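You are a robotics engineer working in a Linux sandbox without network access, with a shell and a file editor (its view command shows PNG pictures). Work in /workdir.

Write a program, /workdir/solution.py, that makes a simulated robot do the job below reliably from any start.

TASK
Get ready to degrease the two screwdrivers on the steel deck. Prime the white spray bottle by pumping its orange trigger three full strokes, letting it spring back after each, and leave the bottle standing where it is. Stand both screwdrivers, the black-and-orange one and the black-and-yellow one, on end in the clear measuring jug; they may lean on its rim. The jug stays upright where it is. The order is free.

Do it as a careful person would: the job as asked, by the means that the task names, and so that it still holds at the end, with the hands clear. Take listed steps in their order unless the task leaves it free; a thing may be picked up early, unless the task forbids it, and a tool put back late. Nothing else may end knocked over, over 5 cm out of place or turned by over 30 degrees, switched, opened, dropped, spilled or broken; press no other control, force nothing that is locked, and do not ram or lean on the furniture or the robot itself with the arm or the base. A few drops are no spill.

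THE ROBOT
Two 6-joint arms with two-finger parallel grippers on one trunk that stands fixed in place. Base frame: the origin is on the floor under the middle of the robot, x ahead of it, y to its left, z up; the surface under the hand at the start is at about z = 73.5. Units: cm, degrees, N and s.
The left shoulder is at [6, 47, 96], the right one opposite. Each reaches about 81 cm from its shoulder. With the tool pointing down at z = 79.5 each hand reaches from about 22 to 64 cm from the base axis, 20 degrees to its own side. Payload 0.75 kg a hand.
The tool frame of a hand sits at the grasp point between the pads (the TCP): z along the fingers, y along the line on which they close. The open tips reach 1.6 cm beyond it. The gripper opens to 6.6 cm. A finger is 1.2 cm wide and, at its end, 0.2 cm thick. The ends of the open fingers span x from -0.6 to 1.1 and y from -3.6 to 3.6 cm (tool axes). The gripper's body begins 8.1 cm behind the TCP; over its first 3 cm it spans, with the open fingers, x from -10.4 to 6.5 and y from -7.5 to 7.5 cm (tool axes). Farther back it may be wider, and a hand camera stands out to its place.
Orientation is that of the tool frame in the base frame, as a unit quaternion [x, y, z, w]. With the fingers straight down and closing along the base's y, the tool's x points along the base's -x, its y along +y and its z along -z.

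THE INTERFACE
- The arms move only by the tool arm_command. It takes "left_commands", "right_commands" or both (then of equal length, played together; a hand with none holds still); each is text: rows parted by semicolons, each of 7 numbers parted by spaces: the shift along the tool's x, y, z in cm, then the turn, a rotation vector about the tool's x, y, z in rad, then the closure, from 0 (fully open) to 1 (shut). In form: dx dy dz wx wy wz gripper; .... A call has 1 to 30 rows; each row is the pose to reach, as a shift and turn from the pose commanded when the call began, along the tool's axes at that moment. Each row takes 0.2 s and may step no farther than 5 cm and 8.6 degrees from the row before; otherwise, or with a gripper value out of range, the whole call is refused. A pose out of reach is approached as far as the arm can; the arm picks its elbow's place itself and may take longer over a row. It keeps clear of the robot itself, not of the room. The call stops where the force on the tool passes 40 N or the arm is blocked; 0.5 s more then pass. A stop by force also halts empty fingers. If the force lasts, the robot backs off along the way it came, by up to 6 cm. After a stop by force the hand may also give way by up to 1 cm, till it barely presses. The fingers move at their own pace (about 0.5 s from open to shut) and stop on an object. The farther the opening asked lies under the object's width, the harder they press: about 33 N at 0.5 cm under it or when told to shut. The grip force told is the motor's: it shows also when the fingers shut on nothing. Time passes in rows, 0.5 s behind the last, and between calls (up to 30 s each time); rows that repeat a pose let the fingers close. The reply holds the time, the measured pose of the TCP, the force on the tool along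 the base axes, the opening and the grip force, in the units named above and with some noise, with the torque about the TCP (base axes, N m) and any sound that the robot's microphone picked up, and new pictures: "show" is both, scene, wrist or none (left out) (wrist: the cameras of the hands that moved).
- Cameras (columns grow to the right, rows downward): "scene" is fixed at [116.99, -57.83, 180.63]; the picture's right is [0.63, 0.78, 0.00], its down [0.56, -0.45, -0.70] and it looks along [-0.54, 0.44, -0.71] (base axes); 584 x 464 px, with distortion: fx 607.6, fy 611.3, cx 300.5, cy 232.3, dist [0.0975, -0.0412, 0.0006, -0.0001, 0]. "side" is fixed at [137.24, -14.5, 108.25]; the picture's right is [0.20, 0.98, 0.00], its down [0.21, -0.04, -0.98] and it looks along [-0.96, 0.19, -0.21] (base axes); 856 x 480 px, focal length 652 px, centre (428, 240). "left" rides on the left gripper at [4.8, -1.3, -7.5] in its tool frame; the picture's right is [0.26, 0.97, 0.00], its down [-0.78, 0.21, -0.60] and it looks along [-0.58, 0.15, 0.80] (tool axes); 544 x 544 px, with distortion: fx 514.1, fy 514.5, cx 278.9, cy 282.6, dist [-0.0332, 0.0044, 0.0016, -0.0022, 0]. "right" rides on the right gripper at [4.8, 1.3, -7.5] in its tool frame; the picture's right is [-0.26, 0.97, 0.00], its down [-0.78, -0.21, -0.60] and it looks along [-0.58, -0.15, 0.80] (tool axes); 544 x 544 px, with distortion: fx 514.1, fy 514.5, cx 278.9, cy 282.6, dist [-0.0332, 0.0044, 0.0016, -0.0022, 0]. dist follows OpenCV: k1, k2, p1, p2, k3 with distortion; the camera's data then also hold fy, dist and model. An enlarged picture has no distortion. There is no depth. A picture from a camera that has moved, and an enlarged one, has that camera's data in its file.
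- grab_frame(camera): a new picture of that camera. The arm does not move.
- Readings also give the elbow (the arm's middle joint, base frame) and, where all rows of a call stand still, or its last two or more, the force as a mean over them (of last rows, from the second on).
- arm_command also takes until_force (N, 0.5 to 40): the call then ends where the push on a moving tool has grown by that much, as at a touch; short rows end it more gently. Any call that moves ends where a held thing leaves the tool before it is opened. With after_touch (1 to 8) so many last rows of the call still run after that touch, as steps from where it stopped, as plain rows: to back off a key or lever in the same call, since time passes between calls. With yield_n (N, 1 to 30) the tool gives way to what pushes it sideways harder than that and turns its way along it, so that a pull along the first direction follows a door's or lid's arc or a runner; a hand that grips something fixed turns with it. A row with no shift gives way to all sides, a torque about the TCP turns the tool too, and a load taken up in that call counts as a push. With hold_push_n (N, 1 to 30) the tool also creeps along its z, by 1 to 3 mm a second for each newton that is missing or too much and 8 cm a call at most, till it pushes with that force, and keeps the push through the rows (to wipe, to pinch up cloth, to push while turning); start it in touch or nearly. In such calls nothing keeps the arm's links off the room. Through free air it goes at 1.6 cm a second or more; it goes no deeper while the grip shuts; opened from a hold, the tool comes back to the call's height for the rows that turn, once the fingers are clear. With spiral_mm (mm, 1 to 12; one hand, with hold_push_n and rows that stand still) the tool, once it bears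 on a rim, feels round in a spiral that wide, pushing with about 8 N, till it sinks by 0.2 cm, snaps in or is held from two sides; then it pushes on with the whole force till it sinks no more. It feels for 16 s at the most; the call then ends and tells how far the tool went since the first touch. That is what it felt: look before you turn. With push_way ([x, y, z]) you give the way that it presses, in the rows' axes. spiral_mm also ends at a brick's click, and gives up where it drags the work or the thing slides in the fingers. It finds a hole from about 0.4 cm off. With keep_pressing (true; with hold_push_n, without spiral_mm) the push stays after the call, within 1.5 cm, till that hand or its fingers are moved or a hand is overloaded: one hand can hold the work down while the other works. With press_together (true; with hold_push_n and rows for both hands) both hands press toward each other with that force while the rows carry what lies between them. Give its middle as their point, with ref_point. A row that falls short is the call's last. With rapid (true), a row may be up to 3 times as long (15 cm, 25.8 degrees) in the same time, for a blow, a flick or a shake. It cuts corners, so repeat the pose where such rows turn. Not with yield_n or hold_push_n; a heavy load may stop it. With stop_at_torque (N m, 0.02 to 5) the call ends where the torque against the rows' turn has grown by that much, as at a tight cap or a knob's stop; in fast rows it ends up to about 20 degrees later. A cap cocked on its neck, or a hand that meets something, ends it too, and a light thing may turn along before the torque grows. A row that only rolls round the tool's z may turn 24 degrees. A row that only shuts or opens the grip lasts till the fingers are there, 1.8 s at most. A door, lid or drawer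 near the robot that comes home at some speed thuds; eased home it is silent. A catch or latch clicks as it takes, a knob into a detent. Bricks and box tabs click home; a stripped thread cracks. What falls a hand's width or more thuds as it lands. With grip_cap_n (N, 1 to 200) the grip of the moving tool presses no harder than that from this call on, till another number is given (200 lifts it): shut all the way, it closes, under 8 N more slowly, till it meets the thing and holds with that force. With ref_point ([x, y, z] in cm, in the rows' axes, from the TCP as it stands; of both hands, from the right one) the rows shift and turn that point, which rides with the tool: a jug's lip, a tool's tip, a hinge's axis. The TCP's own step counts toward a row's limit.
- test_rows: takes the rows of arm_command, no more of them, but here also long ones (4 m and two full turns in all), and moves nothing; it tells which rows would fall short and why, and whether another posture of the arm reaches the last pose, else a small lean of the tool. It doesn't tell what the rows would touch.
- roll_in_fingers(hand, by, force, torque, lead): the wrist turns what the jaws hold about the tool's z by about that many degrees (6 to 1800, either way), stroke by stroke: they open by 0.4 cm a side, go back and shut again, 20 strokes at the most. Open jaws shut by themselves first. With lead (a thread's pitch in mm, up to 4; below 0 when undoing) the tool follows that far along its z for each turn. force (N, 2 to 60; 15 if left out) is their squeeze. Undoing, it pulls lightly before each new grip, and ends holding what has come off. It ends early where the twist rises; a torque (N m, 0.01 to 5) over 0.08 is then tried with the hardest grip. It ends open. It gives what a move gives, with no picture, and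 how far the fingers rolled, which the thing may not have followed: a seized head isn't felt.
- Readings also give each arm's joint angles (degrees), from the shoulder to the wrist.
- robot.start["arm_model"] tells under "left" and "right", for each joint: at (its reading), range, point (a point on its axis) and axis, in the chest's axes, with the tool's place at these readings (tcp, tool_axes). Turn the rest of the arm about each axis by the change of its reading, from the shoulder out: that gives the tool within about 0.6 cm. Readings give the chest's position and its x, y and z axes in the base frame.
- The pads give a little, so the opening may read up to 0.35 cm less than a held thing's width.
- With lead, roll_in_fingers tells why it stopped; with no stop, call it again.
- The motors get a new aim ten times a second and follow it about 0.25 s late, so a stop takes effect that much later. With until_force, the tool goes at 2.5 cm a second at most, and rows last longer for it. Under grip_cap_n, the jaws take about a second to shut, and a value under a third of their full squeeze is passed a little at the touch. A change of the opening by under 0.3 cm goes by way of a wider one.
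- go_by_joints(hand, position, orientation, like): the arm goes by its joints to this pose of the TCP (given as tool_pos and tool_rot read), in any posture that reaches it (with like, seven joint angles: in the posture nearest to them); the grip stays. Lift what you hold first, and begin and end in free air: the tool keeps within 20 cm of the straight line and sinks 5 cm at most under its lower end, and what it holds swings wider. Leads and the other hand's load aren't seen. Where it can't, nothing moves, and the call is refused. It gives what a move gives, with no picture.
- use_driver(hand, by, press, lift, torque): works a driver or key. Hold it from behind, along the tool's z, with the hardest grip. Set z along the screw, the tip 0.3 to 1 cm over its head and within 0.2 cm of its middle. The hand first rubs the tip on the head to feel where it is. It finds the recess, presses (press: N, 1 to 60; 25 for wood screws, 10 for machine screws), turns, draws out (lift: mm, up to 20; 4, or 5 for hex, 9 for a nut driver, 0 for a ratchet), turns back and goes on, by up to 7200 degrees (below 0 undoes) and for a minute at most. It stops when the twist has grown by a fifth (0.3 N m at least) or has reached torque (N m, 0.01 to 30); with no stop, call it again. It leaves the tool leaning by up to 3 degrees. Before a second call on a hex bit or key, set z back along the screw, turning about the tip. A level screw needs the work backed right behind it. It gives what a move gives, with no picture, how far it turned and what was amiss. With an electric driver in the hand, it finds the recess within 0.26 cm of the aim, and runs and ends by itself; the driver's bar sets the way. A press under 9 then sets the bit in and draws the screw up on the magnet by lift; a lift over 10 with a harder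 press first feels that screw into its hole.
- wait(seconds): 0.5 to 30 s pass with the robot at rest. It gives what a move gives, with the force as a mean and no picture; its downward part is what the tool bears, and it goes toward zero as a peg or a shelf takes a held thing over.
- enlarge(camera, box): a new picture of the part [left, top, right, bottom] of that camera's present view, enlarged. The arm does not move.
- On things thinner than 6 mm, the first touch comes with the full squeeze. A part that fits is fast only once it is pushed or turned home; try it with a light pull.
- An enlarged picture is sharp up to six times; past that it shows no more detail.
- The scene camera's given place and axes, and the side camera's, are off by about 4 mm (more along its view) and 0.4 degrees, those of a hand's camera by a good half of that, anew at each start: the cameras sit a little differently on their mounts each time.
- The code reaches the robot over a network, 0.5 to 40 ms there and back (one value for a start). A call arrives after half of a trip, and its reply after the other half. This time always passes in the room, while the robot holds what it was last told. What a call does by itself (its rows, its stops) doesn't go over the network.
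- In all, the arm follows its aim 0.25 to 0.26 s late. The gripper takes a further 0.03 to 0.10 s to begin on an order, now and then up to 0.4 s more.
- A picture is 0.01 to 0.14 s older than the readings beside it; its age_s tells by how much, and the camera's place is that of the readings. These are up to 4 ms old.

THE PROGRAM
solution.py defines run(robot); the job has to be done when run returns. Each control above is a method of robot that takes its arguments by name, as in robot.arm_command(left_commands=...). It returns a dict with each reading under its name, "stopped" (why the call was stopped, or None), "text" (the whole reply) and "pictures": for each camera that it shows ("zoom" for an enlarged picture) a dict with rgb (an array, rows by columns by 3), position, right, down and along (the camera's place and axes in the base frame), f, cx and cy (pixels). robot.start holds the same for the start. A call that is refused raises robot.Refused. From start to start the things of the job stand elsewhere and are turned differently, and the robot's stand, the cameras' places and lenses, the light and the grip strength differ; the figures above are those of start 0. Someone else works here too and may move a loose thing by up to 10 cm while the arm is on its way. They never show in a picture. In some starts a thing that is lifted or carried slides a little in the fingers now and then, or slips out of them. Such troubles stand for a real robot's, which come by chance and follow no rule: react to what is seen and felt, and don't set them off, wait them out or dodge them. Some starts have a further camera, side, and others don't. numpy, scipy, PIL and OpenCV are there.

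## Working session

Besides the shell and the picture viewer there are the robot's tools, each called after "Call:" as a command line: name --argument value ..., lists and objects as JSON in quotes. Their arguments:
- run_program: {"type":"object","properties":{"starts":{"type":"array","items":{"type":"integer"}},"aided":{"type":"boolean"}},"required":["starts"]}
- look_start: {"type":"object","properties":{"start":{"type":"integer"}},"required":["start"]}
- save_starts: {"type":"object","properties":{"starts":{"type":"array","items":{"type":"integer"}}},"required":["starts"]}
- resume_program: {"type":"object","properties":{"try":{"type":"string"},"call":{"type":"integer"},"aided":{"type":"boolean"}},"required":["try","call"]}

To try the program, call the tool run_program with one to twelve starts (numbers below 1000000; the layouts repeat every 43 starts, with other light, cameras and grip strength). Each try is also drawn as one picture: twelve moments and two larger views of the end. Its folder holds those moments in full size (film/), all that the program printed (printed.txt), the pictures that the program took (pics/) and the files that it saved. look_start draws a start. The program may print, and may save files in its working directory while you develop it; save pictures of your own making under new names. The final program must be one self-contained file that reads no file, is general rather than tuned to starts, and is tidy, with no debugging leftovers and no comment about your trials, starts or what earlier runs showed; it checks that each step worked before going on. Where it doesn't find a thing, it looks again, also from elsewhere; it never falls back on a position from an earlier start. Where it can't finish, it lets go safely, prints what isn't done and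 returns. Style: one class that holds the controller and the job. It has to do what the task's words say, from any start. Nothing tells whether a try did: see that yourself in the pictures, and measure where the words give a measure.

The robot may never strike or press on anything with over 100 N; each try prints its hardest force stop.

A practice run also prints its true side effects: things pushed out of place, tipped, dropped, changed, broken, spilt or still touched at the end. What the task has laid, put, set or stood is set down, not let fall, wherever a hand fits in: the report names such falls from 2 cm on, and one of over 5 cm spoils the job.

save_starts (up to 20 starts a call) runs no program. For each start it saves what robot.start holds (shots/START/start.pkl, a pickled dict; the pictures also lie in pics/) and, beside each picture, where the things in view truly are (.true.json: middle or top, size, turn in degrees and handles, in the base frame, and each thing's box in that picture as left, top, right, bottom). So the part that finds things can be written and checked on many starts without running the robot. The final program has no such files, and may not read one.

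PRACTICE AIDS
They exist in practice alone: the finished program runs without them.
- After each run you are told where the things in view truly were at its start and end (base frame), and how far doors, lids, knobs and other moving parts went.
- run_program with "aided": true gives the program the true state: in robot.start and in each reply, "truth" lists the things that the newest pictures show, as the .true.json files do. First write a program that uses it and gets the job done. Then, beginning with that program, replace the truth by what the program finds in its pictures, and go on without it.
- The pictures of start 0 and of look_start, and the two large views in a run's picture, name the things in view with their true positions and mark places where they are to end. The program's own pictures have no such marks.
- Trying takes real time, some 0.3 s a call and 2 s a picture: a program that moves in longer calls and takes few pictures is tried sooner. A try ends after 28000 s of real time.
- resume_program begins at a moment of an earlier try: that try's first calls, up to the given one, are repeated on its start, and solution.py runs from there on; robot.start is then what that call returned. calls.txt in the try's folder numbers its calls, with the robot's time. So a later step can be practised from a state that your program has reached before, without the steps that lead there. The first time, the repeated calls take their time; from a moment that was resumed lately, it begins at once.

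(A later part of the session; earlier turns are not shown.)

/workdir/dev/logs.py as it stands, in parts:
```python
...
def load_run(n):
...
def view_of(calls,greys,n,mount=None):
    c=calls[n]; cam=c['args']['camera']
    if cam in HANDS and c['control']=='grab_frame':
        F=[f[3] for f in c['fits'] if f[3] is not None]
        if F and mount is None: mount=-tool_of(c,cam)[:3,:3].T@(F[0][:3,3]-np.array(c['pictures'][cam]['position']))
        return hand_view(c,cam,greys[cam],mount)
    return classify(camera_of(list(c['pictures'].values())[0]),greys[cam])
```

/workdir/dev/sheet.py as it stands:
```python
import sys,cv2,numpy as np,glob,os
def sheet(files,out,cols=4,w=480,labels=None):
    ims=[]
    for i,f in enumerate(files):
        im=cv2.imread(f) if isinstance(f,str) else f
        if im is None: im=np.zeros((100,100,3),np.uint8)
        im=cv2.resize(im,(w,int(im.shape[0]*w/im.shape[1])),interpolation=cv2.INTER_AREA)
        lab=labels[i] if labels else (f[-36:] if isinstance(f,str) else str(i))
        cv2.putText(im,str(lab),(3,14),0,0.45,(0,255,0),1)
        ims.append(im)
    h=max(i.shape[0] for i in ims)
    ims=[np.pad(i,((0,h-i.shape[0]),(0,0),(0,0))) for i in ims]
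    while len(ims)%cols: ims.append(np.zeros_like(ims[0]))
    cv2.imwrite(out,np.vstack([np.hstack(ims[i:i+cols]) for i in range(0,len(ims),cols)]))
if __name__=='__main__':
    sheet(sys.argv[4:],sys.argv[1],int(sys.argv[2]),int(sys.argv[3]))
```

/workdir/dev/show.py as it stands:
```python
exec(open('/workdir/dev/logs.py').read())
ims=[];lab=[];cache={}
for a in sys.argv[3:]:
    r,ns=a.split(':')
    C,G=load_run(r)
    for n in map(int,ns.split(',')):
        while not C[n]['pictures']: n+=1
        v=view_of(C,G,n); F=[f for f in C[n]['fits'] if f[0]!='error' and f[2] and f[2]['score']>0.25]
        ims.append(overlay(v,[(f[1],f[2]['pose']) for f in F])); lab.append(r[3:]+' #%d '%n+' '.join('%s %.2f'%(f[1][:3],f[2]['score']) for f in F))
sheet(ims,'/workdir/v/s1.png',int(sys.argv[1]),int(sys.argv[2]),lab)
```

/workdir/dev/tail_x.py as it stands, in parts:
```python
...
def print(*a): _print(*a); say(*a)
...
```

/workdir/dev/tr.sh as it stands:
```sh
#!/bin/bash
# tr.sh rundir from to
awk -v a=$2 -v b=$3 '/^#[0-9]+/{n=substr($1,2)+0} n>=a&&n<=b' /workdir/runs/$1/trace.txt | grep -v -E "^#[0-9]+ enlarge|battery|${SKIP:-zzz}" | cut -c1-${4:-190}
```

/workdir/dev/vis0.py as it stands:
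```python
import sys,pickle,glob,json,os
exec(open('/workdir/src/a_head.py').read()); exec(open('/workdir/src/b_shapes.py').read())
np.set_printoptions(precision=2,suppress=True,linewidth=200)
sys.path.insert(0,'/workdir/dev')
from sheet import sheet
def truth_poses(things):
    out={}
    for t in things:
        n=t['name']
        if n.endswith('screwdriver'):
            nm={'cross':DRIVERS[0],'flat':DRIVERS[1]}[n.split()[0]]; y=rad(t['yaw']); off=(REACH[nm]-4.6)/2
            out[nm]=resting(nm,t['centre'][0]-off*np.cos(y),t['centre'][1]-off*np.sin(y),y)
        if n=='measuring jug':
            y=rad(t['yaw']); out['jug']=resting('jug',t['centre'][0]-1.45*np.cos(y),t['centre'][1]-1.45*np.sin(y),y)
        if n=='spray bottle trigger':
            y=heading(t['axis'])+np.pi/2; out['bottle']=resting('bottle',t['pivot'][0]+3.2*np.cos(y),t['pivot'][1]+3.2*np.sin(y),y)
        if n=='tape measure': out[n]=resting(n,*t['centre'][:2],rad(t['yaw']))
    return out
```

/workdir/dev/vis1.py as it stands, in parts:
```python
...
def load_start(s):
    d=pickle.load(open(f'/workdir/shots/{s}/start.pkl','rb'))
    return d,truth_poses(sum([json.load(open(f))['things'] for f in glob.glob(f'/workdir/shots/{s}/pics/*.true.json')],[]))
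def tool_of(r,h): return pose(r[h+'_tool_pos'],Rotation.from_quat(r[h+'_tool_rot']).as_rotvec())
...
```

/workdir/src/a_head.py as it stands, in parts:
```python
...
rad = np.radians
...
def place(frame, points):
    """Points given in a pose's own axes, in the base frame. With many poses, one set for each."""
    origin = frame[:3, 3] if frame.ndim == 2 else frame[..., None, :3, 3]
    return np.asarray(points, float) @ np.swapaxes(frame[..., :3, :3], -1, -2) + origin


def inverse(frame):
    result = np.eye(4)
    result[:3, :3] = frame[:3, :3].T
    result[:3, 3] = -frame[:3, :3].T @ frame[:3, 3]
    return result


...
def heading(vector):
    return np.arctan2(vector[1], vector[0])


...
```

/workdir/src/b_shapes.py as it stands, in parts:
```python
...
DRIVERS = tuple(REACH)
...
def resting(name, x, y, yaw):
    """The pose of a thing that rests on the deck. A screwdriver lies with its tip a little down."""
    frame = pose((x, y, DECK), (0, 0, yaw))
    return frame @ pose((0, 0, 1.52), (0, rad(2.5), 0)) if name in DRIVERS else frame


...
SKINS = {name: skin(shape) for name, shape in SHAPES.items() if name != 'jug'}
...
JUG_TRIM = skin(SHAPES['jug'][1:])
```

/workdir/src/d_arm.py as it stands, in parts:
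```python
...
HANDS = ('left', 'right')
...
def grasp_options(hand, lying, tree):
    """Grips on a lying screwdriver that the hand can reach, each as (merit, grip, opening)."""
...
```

```bash
cd /workdir && cat > dev/t_grip.py <<'EOF'
exec(open('/workdir/dev/logs.py').read())
for d in sorted(glob.glob('/workdir/runs/01[124]*')):
    L=pickle.load(open(d+'/log.pkl','rb')); shut=None; cur=None
    for e in L:
        if e[0]=='call':
            cur=e
            if e[1]=='arm_command':
                h='left' if 'left_commands' in e[2] else 'right'; rows=e[2][h+'_commands'].split(';')
                if len(rows)==3 and rows[-1].endswith('1.00000') and e[3][h+'_opening']<4 and e[3][h+'_tool_pos'][2]<80: shut=(h,e[4],e[3][h+'_opening'],e[3][h+'_gripper_force'],tool_of(e[3],h))
                elif shut and e[3]['stopped']: print(d[-13:],shut[1],'o %.2f F %.0f'%shut[2:4],'SLIP z+%.1f'%(e[3][h+'_tool_pos'][2]-shut[4][2,3]),'tilt %.0f'%np.degrees(np.arccos(-shut[4][2,2]))); shut=None
                elif shut: tool=tool_of(e[3],h)
        elif shut and e[0]=='match':
            ih=inverse(tool)@e[2]['pose']; p,a=ih[:3,3],ih[:3,0]; t=(0.3-p[0])/a[0]
            print(d[-13:],shut[1],'o %.2f F %.0f'%shut[2:4],'depth %.2f station %.1f'%((p+t*a)[2],t),'tilt %.0f'%np.degrees(np.arcsin(a[2])),'way %d'%np.sign(a[0]),'score %.2f'%e[2]['score']); shut=None
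EOF
python3 dev/t_grip.py; cat > /tmp/q.py <<'EOF'
exec(open('/workdir/dev/logs.py').read())
C,G=load_run('014_start24'); print(G)
v=view_of(C,G,110)
for nm,(r,c) in dict(jug=(430,150),jugin=(510,130),deck=(200,120),deck2=(400,40)).items():
    p=v['rgb'][r-4:r+4,c-4:c+4].mean((0,1)); q=p/G['left']; print(nm,p,q,(q[0]-q[2])/(q[0]+q[2]+.1))
sheet([np.uint8(C[0]['pictures']['left']['rgb']),np.uint8(np.dstack([v['maps']['pale blue']*255]*3))],'/workdir/v/s1.png',2,400,['first','pale'])
EOF
python3 /tmp/q.py
```

```text
ns/011_start0 72 o 3.32 F 33 depth 1.23 station -2.1 tilt 1 way -1 score 0.78
ns/011_start0 124 o 3.24 F 32 depth 0.62 station -2.0 tilt 15 way -1 score 0.82
s/011_start16 75 o 3.21 F 26 SLIP z+7.8 tilt 9
s/011_start16 97 o 2.93 F 27 SLIP z+7.6 tilt 25
s/011_start16 119 o 2.88 F 27 depth 0.63 station -2.2 tilt 15 way -1 score 0.73
s/011_start16 231 o 3.28 F 27 depth 0.63 station -2.1 tilt 14 way -1 score 0.86
ns/011_start2 81 o 3.22 F 26 depth 0.64 station -2.1 tilt 15 way -1 score 0.80
ns/011_start2 135 o 3.31 F 26 depth 1.19 station -1.9 tilt 1 way -1 score 0.80
ns/011_start5 172 o 2.88 F 33 depth 1.01 station -2.1 tilt 16 way -1 score 0.77
ns/012_start1 83 o 3.19 F 31 depth 0.57 station -2.0 tilt 16 way -1 score 0.82
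ns/012_start1 144 o 3.26 F 31 depth 0.71 station -1.9 tilt 15 way -1 score 0.82
s/012_start10 71 o 3.20 F 31 depth 0.80 station -1.5 tilt 15 way -1 score 0.75
s/012_start10 123 o 3.25 F 31 depth 1.53 station -1.8 tilt 13 way -1 score 0.81
s/012_start11 73 o 3.22 F 29 depth 0.25 station -2.4 tilt 16 way -1 score 0.75
s/012_start11 126 o 3.09 F 29 depth 1.18 station -2.3 tilt 0 way -1 score 0.78
s/012_start13 76 o 3.28 F 27 depth 0.88 station -1.8 tilt 15 way -1 score 0.75
s/012_start13 133 o 3.21 F 27 depth 0.59 station -2.2 tilt 1 way -1 score 0.83
s/012_start14 69 o 2.40 F 21 depth 1.03 station -2.7 tilt 15 way -1 score 0.77
s/012_start14 141 o 3.31 F 22 depth 0.73 station -2.0 tilt 16 way -1 score 0.81
s/012_start15 81 o 3.10 F 25 depth 1.25 station -2.1 tilt 15 way -1 score 0.68
s/012_start15 132 o 3.12 F 25 depth 1.31 station -2.0 tilt 15 way -1 score 0.77
ns/012_start3 75 o 3.31 F 33 depth 1.09 station -1.9 tilt -16 way -1 score 0.75
ns/012_start3 129 o 3.10 F 33 depth 1.34 station -2.0 tilt 15 way -1 score 0.82
ns/012_start3 217 o 3.29 F 33 depth 0.68 station -2.2 tilt 15 way -1 score 0.75
ns/012_start3 307 o 3.27 F 33 depth 0.79 station -1.9 tilt 15 way -1 score 0.83
ns/012_start4 91 o 3.30 F 33 depth 1.20 station -2.4 tilt -15 way -1 score 0.71
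ns/012_start4 143 o 3.25 F 33 depth 0.53 station -1.5 tilt -1 way 1 score 0.73
ns/012_start5 88 o 3.32 F 33 depth 1.22 station -1.5 tilt 3 way 1 score 0.70
ns/012_start5 143 o 3.26 F 32 depth 0.72 station -1.9 tilt 16 way -1 score 0.77
ns/012_start7 72 o 3.24 F 28 depth 0.85 station -1.9 tilt 15 way -1 score 0.75
ns/012_start7 124 o 3.20 F 28 depth 0.73 station -1.9 tilt 15 way -1 score 0.83
ns/012_start8 90 o 3.27 F 22 depth 0.64 station -2.1 tilt 28 way -1 score 0.56
ns/012_start8 143 o 3.17 F 22 depth 0.39 station -1.9 tilt 1 way -1 score 0.81
ns/012_start9 80 o 3.12 F 23 depth 1.52 station -1.9 tilt 42 way -1 score 0.47
ns/012_start9 185 o 3.34 F 24 depth 1.44 station -1.4 tilt -14 way -1 score 0.73
ns/012_start9 263 o 3.28 F 24 depth 0.59 station -2.2 tilt 15 way -1 score 0.77
s/014_start12 75 o 3.21 F 31 depth 0.57 station -1.8 tilt 15 way -1 score 0.81
s/014_start12 147 o 3.23 F 32 depth 0.51 station -2.2 tilt 15 way -1 score 0.78
s/014_start17 123 o 3.12 F 34 depth 0.54 station -2.3 tilt 0 way -1 score 0.84
s/014_start17 185 o 3.09 F 33 depth 0.95 station -2.0 tilt -13 way -1 score 0.76
s/014_start18 85 o 3.17 F 32 depth 0.45 station -2.2 tilt 16 way -1 score 0.81
s/014_start18 136 o 3.14 F 33 depth 1.07 station -2.1 tilt 1 way -1 score 0.82
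s/014_start19 110 o 3.24 F 25 depth 0.78 station -2.3 tilt 33 way -1 score 0.77
s/014_start20 87 o 3.30 F 33 depth 1.27 station -2.0 tilt 15 way -1 score 0.74
s/014_start20 139 o 3.22 F 32 depth 0.89 station -1.9 tilt 15 way -1 score 0.78
s/014_start21 91 o 3.19 F 33 depth 0.66 station -2.3 tilt 16 way -1 score 0.73
s/014_start21 146 o 3.25 F 33 depth 0.89 station -1.7 tilt 16 way -1 score 0.84
s/014_start22 75 o 3.18 F 26 depth 0.46 station -2.3 tilt 15 way -1 score 0.77
s/014_start22 130 o 3.32 F 25 depth 1.49 station -2.0 tilt 1 way -1 score 0.79
s/014_start23 72 o 3.11 F 33 depth 1.33 station -1.8 tilt 16 way -1 score 0.76
s/014_start23 124 o 3.17 F 32 depth 0.46 station -2.2 tilt 0 way -1 score 0.84
s/014_start24 77 o 3.08 F 33 depth 0.65 station -2.4 tilt 2 way -1 score 0.83
s/014_start24 173 o 3.15 F 33 depth 0.54 station -1.0 tilt -14 way -1 score 0.78
s/014_start24 276 o 3.10 F 32 depth 1.57 station -2.4 tilt 40 way -1 score 0.51
s/014_start24 359 o 3.25 F 33 SLIP z+4.9 tilt 35
s/014_start24 393 o 3.13 F 32 depth -0.28 station -3.2 tilt 39 way -1 score 0.34
s/014_start24 502 o 3.17 F 33 depth 1.02 station -2.5 tilt 44 way -1 score 0.67
s/014_start25 90 o 3.10 F 24 depth 1.16 station -1.8 tilt 15 way -1 score 0.73
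s/014_start25 145 o 3.21 F 23 depth 0.55 station -2.2 tilt -0 way -1 score 0.84
ns/014_start3 69 o 3.28 F 34 depth 1.49 station -2.3 tilt -15 way -1 score 0.75
ns/014_start3 121 o 3.13 F 33 depth 1.36 station -1.8 tilt 15 way -1 score 0.81
ns/014_start9 79 o 3.13 F 23 SLIP z+5.6 tilt 25
ns/014_start9 101 o 3.31 F 23 SLIP z+6.8 tilt 25
ns/014_start9 123 o 3.12 F 23 depth 1.07 station -2.3 tilt 15 way -1 score 0.72
ns/014_start9 193 o 3.21 F 23 depth 0.73 station -2.4 tilt -14 way -1 score 0.79
ns/014_start9 222 o 3.15 F 23 depth 0.43 station -2.2 tilt -14 way -1 score 0.73
ns/014_start9 259 o 3.29 F 22 depth 0.80 station -1.0 tilt -14 way -1 score 0.79
{'scene': array([112.28, 107.19,  98.18], dtype=float32), 'right': array([148.57, 142.71, 130.72], dtype=float32), 'left': array([209.18, 198.28, 187.27], dtype=float32), 'side': array([137.35, 129.82, 116.62], dtype=float32)}
jug [ 96.24 105.03 113.3 ] [0.46 0.53 0.61] -0.12442982
jugin [111.86 120.82 126.93] [0.53 0.61 0.68] -0.108976535
deck [145.04 135.69 123.17] [0.69 0.68 0.66] 0.024566326
deck2 [109.83 103.35  94.11] [0.53 0.52 0.5 ] 0.019945573
```

View /workdir/v/s1.png

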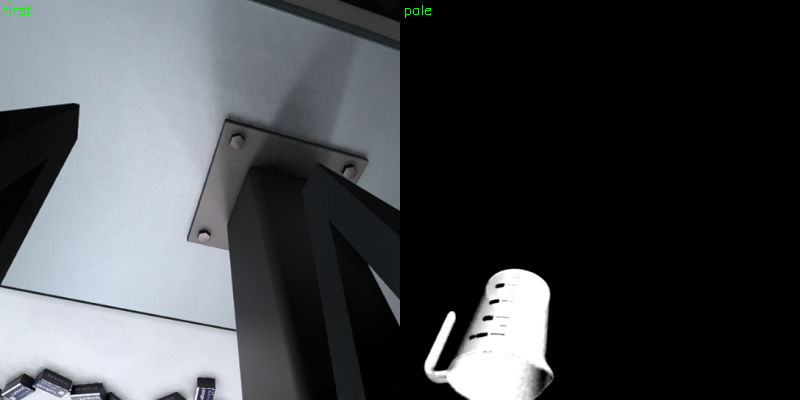

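```bash
cd /workdir && python3 dev/show.py 3 520 014_start22:127,131 014_start24:277 014_start23:121,125 012_start14:70; SKIP='tape measure|sight bottle|sight jug|grab' dev/tr.sh 014_start22 125 131 180;  SKIP='tape measure|sight bottle|sight jug|grab' dev/tr.sh 014_start23 119 125 180
```

```text
    sight yellow screwdriver score 0.92 shown 1.00 [ 35.24 -10.    74.82] yaw -96 [-0.09  0.22  0.02] 
#127 t155 r 8 [34.48 -7.88 80.72] miss [ 0.17 -0.3  -0.4 ] o 6.61 0.1 F [7.6, 14.2, -5.1]
    track yellow screwdriver score 0.87 shown 1.00 [ 36.32 -10.59  74.98] yaw -97 [ 1.01 -0.57  0.11] [ 0.6  -0.06 -0.96]
#129 t158 r 10 [36.45 -8.87 76.39] miss [0.16 0.02 0.07] o 6.61 0.0 F [-8.5, -10.3, 5.6]
#131 t163 r 13 [36.56 -9.1  83.87] miss [ 0.03 -0.3  -0.59] o 3.27 23.6 F [-0.2, -1.1, -9.8]
    sight yellow screwdriver score 0.90 shown 1.00 [ 32.48 -28.29  75.06] yaw 22 [-0.86 -0.59  0.03] 
#121 t131 r 8 [ 30.04 -29.01  81.08] miss [0.03 0.15 0.32] o 6.6 0.0 F [-8.6, -5.7, 3.8]
    track yellow screwdriver score 0.87 shown 1.00 [ 32.34 -28.    75.01] yaw 22 [-0.15  0.3  -0.04] [-0.17 -0.17  0.17]
#123 t134 r 10 [ 30.53 -28.72  75.63] miss [-0.15 -0.07 -0.05] o 6.6 0.1 F [1.6, 0.9, 6.2]
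#125 t138 r 12 [ 30.39 -28.82  83.31] miss [-0.19 -0.13 -0.29] o 3.17 32.1 F [-0.4, -0.3, -11.1]
```

View /workdir/v/s1.png

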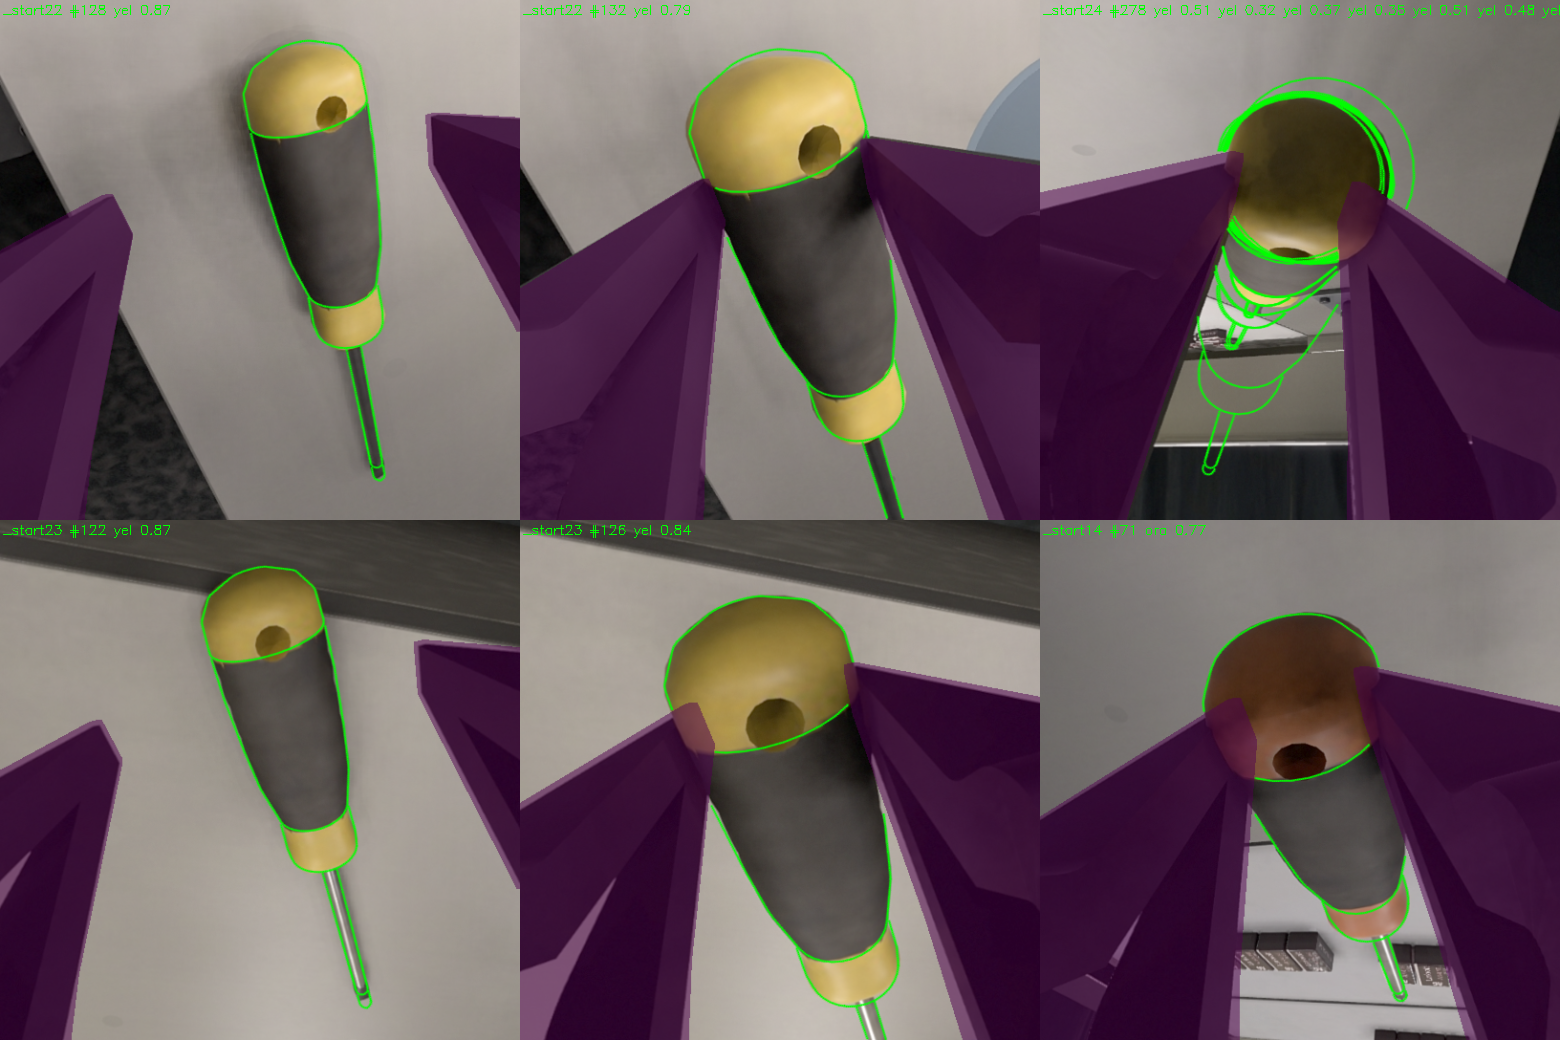

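```bash
cd /workdir && cat dev/vis1.py | head -40; cat > dev/t_mc.py <<'EOF'
exec(open('/workdir/dev/logs.py').read())
if len(sys.argv)>2: exec(open(sys.argv[2]).read())
import time
def tree(T,skip=()):
    return cKDTree(np.vstack([place(F,SKINS[n]) for n,F in T.items() if n not in skip]+[place(T['jug'],JUG_TRIM)]))
rng=np.random.default_rng(1); bad=[]; tot=0; t0=time.time(); ms=[]
for s in range(33):
    if s==6: continue
    d,T=load_start(s)
    for name in DRIVERS:
        tr=tree(T,[name]); k=0; F0=T[name]; tries=0
        while k<int(sys.argv[1]) and tries<300:
            tries+=1
            a=rng.uniform(0,2*np.pi); r=rng.uniform(4,10)
            F=resting(name,F0[0,3]+r*np.cos(a),F0[1,3]+r*np.sin(a),heading(F0[:3,0])+rad(rng.uniform(-8,8)))
            pts=place(F,SKINS[name]); mid=place(F,5*X)
            if tr.query(pts)[0].min()<1.5 or not (31<mid[0]<68) or F[0,3]<29: continue
            k+=1; tot+=1
            o=[m for h in HANDS for m,g,op in grasp_options(h,F,tr)]
            ms.append(max(o,default=-99))
            if not o: bad.append((s,name[0],F[:2,3].round(1).tolist(),round(np.degrees(heading(F[:3,0]))),round(tr.query(pts)[0].min(),1)))
print(len(bad),'of',tot,'%.2f s each'%((time.time()-t0)/tot),np.percentile(ms,[2,5,10,50]))
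for b in bad[:40]: print(b)
EOF
python3 dev/t_mc.py 8
```

```text
exec(open('/workdir/dev/vis0.py').read()); exec(open('/workdir/src/c_vision.py').read())
def overlay(view,items,gain=1.0):
    im=np.clip(255*(view['rgb'][...,::-1]/255)**0.7*gain,0,255).astype(np.uint8).copy()
    im[~view['seen']]=im[~view['seen']]//2+np.array([40,0,40],np.uint8)
    for shape,F in items:
        if isinstance(shape,str): shape=SHAPES[shape]
        pts=contour(view,shape,F,[str(c) for c,_ in shape],count=2000)[0]
        for u in project(view,place(F,pts))[0]: cv2.circle(im,tuple(np.rint(u*16).astype(int)),8,(0,255,0),-1,cv2.LINE_AA,4)
    return im
def load_start(s):
    d=pickle.load(open(f'/workdir/shots/{s}/start.pkl','rb'))
    return d,truth_poses(sum([json.load(open(f))['things'] for f in glob.glob(f'/workdir/shots/{s}/pics/*.true.json')],[]))
def tool_of(r,h): return pose(r[h+'_tool_pos'],Rotation.from_quat(r[h+'_tool_rot']).as_rotvec())
def hand_view(r,h,grey,mount=None):
    v=classify(camera_of(r['pictures'][h]),grey); tool=tool_of(r,h); sh=finger_shape(r[h+'_opening'])
    if mount is None:
        x,share=fit(v,sh,lambda n:tool@pose(n),[.25]*3,('dark',),30); v['mount']=x; v['mshare']=share
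    else: x=mount
    v['pose']=shifted(v['pose'],-tool[:3,:3]@x); v['pivot']=tool[:3,3]; v['tool']=tool
    v['seen']=v['seen']&(cv2.dilate((draw(v,sh,tool)[0]>=0).astype(np.uint8),np.ones((7,7)))==0)
    return v
18 of 512 0.08 s each [-99.     0.96   2.53   4.88]
(3, 'o', [69.5, -27.6], -127, np.float64(7.2))
(3, 'o', [69.8, -21.4], -123, np.float64(8.4))
(3, 'o', [64.1, -16.8], -128, np.float64(2.1))
(3, 'o', [70.1, -19.4], -130, np.float64(7.4))
(12, 'o', [47.2, -47.9], 93, np.float64(2.5))
(12, 'o', [47.2, -48.0], 88, np.float64(2.4))
(14, 'y', [44.5, 6.0], -84, np.float64(2.9))
(15, 'y', [49.3, -2.3], 106, np.float64(1.5))
(15, 'y', [47.9, 2.6], 115, np.float64(1.6))
(18, 'y', [47.7, -23.3], 149, np.float64(2.0))
(19, 'o', [67.8, -21.5], -159, np.float64(12.1))
(23, 'o', [42.6, -41.0], -2, np.float64(2.1))
(24, 'y', [43.0, 5.2], -168, np.float64(3.5))
(24, 'y', [46.0, 6.0], -170, np.float64(4.0))
(24, 'y', [57.0, 6.6], -165, np.float64(3.0))
(24, 'y', [54.1, 9.8], -167, np.float64(4.3))
(24, 'y', [56.1, 6.6], -171, np.float64(4.6))
(28, 'o', [54.9, -29.4], -166, np.float64(5.0))
```

```bash
cd /workdir && wc -l src/*.py dev/tail.py && cat src/a_head.py src/b_shapes.py
```

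```text
   79 src/a_head.py
  107 src/b_shapes.py
  347 src/c_vision.py
  229 src/d_arm.py
  686 src/e_job.py
   94 dev/tail.py
 1542 total
"""Prime the spray bottle and stand both screwdrivers in the measuring jug.

Lengths are in cm and angles in radians. A pose is a 4 x 4 matrix in the base frame.
"""
import itertools

import cv2
import numpy as np
from scipy.ndimage import map_coordinates
from scipy.spatial import ConvexHull, cKDTree
from scipy.spatial.transform import Rotation

DECK = 73.5
X, Y, Z = np.eye(3)
rad = np.radians


# ---------------------------------------------------------------- poses

def pose(position=(0, 0, 0), turn=(0, 0, 0)):
    """A pose from a position and a rotation vector."""
    result = np.eye(4)
    result[:3, :3] = cv2.Rodrigues(np.asarray(turn, float))[0]
    result[:3, 3] = position
    return result


def turned(axis, angles):
    """Turns about an axis, one pose for each angle."""
    angles = np.asarray(angles, float)
    result = np.tile(np.eye(4), angles.shape + (1, 1))
    result[..., :3, :3] = Rotation.from_rotvec(np.outer(angles, axis)).as_matrix().reshape(angles.shape + (3, 3))
    return result


def shifted(frame, shift):
    """The pose moved along the base axes."""
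    result = frame.copy()
    result[..., :3, 3] += shift
    return result


def place(frame, points):
    """Points given in a pose's own axes, in the base frame. With many poses, one set for each."""
    origin = frame[:3, 3] if frame.ndim == 2 else frame[..., None, :3, 3]
    return np.asarray(points, float) @ np.swapaxes(frame[..., :3, :3], -1, -2) + origin


def inverse(frame):
    result = np.eye(4)
    result[:3, :3] = frame[:3, :3].T
    result[:3, 3] = -frame[:3, :3].T @ frame[:3, 3]
    return result


def turn_of(frame):
    return Rotation.from_matrix(frame[:3, :3]).as_rotvec()


def between(first, second, shares):
    """Poses on the straight way from one pose to another."""
    step = inverse(first) @ second
    return np.array([first @ pose(share * step[:3, 3], share * turn_of(step)) for share in shares])


def heading(vector):
    return np.arctan2(vector[1], vector[0])


def wrap(angle):
    return (angle + np.pi) % (2 * np.pi) - np.pi


def gap(first, second):
    """The distance and the angle between two poses."""
    step = inverse(first) @ second
    return np.linalg.norm(step[:3, 3]), np.linalg.norm(turn_of(step))


# ---------------------------------------------------------------- shapes
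# A shape is a list of convex parts, each a colour and its corner points. A colour of None only hides.

def lathe(profile, along=Z, squash=1.0, sides=32):
    """Rings of (station, radius) about an axis."""
    angle = np.arange(sides) * 2 * np.pi / sides
    ring = np.outer(np.cos(angle), np.roll(along, 1)) + squash * np.outer(np.sin(angle), np.roll(along, 2))
    return np.vstack([station * along + radius * ring for station, radius in profile])


def slab(outline, half):
    """An outline in x and z, drawn out to both sides in y."""
    return np.array([(x, y, z) for x, z in outline for y in (-half, half)], float)


def driver_shape(colour, reach):
    """The origin is the middle of the handle and x points to the tip, which lies at reach."""
    return [(colour, lathe([(-4.6, 0.55), (-4.3, 1.22), (-3.8, 1.57), (-2.95, 1.64)], X, 0.96)),
            ('dark', lathe([(-2.95, 1.64), (-1.5, 1.68), (0.4, 1.62), (1.9, 1.52), (3.4, 1.23)], X, 0.96)),
            (colour, lathe([(3.4, 1.23), (4.9, 1.29), (5.4, 1.25), (5.8, 0.75)], X, 0.96)),
            ('steel', lathe([(5.8, 0.29), (reach - 1.6, 0.29)], X, sides=12)),
            ('dark', lathe([(reach - 1.6, 0.29), (reach - 0.4, 0.29), (reach, 0.1)], X, sides=12))]


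def bottle_shape(pull=0.0):
    """The origin is the middle of the foot and x points from the nozzle to the back of the head."""
    swing = pose((-3.2, 0, 24.8), -pull * Y) @ pose((3.2, 0, -24.8))
    return [('label', lathe([(0, 5.1), (0.8, 5.5), (9.7, 5.5)], squash=0.53)),
            ('white', np.vstack([lathe([(9.7, 5.5), (11.5, 5.2)], squash=0.53), lathe([(18.2, 1.45)])])),
            ('white', lathe([(18.2, 1.4), (21.0, 1.35)])),
            ('orange', lathe([(21.0, 1.63), (22.8, 1.63)])),
            ('orange', lathe([(22.8, 1.08), (23.8, 1.08)])),
            ('orange', place(swing, slab([(-4.67, 22.27), (-4.0, 22.27), (-3.9, 20.27), (-4.37, 20.27)], 0.63))),
            ('orange', place(swing, slab([(-4.67, 22.27), (-4.0, 22.27), (-3.2, 24.5), (-4.02, 24.7)], 0.63))),
            ('orange', slab([(-5.75, 25.3), (-4.5, 25.3), (-4.5, 26.8), (-5.75, 26.8)], 0.73)),
            ('white', slab([(-4.4, 24.9), (-1.1, 24.0), (1.7, 23.9), (3.5, 25.0), (3.1, 26.2), (2.3, 26.9),
                            (-4.2, 27.0)], 1.2)),
            ('white', slab([(1.7, 23.9), (3.3, 22.7), (3.9, 23.5), (3.5, 25.0)], 1.2))]


def finger_shape(opening):
    """The fingers in the tool frame: their tapered ends, then their roots."""
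    tip = [(x, y, 1.59) for x in (0.83, -0.16) for y in (0, 0.15)]
    middle = [(x, y, -2.64) for x in (1.63, -1.64) for y in (0.39, 2.16)]
    root = [(x, y, z) for x in (2.7, -2.7) for y in (0.55, 2.7) for z in (-4.8, -6.0)]
    return [(colour, (np.array(points) + opening / 2 * Y) * (1, side, 1))
            for colour, points in (('dark', tip + middle), (None, middle + root)) for side in (1, -1)]


REACH = {'orange screwdriver': 15.8, 'yellow screwdriver': 16.8}
DRIVERS = tuple(REACH)
JUG_HEIGHT, JUG_RIM, JUG_FOOT, JUG_FLOOR = 14.5, 5.95, 4.8, 0.4
JUG_YAWS = rad(np.arange(0, 360, 5))
STROKE = rad(20)
SHAPES = {
    'bottle': bottle_shape(),
    # The origin is the middle of the foot and x points to the handle.
    'jug': [('pale blue', lathe([(0, JUG_FOOT), (JUG_HEIGHT, JUG_RIM)], sides=48)),
            ('pale blue', slab([(-7.2, 14.5), (-5.0, 14.5), (-5.0, 11.0)], 0.5)),
            ('pale blue', slab([(5.8, 13.6), (9.0, 13.6), (9.9, 12.6), (5.8, 12.6)], 0.95)),
            ('pale blue', slab([(9.0, 12.6), (10.0, 12.6), (10.0, 3.4), (9.0, 3.4)], 0.95))],
    'orange screwdriver': driver_shape('orange', REACH['orange screwdriver']),
    'yellow screwdriver': driver_shape('yellow', REACH['yellow screwdriver']),
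    'tape measure': [('dark', slab([(-3.5, 0), (3.5, 0), (3.5, 3.4), (2.4, 5.8), (0, 6.7), (-2.4, 5.8),
                                    (-3.5, 3.4)], 1.6))]}


def resting(name, x, y, yaw):
    """The pose of a thing that rests on the deck. A screwdriver lies with its tip a little down."""
    frame = pose((x, y, DECK), (0, 0, yaw))
    return frame @ pose((0, 0, 1.52), (0, rad(2.5), 0)) if name in DRIVERS else frame


def moved(name, first, second, far):
    """Whether two poses of a resting thing differ by more than far, or by a turn that matters as much."""
    distance, angle = gap(first, second)
    return distance > far or (name in DRIVERS + ('bottle',) and angle > rad(6) * far)


def standing(name, jug, tip, side, short=0.0):
    """The pose of a screwdriver with its tip at an offset from the jug's middle, leaning toward the rim at the
    heading side, short of it by so much. It is the upright pose turned the shortest way."""
    top = (JUG_RIM - 1.85 - short) * np.array([np.cos(side), np.sin(side), 0]) + JUG_HEIGHT * Z
    foot = np.append(tip, JUG_FLOOR)
    swing = np.cross(Z, (top - foot) / np.linalg.norm(top - foot))
    swing *= np.arcsin(np.linalg.norm(swing)) / max(np.linalg.norm(swing), 1e-9)
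    return pose(jug[:3, 3] + foot, swing) @ pose(REACH[name] * Z, np.pi / 2 * Y)


def skin(shape):
    """Points about a centimetre apart all over a shape."""
    cloud = []
    for _, points in shape:
        for corners in points[ConvexHull(points).simplices]:
            count = int(np.linalg.norm(corners - np.roll(corners, 1, 0), axis=1).max() / 0.7) + 1
            cloud.append(np.array([(i, j, count - i - j) for i in range(count + 1)
                                   for j in range(count + 1 - i)]) @ corners / count)
    cloud = np.vstack(cloud)
    return cloud[np.unique(np.rint(cloud / 0.7), axis=0, return_index=True)[1]]


SKINS = {name: skin(shape) for name, shape in SHAPES.items() if name != 'jug'}
SKINS['jug'] = lathe([(z, np.interp(z, (0, JUG_HEIGHT), (JUG_FOOT, JUG_RIM)))
                      for z in np.linspace(0, JUG_HEIGHT, 16)], sides=40)
JUG_TRIM = skin(SHAPES['jug'][1:])
```

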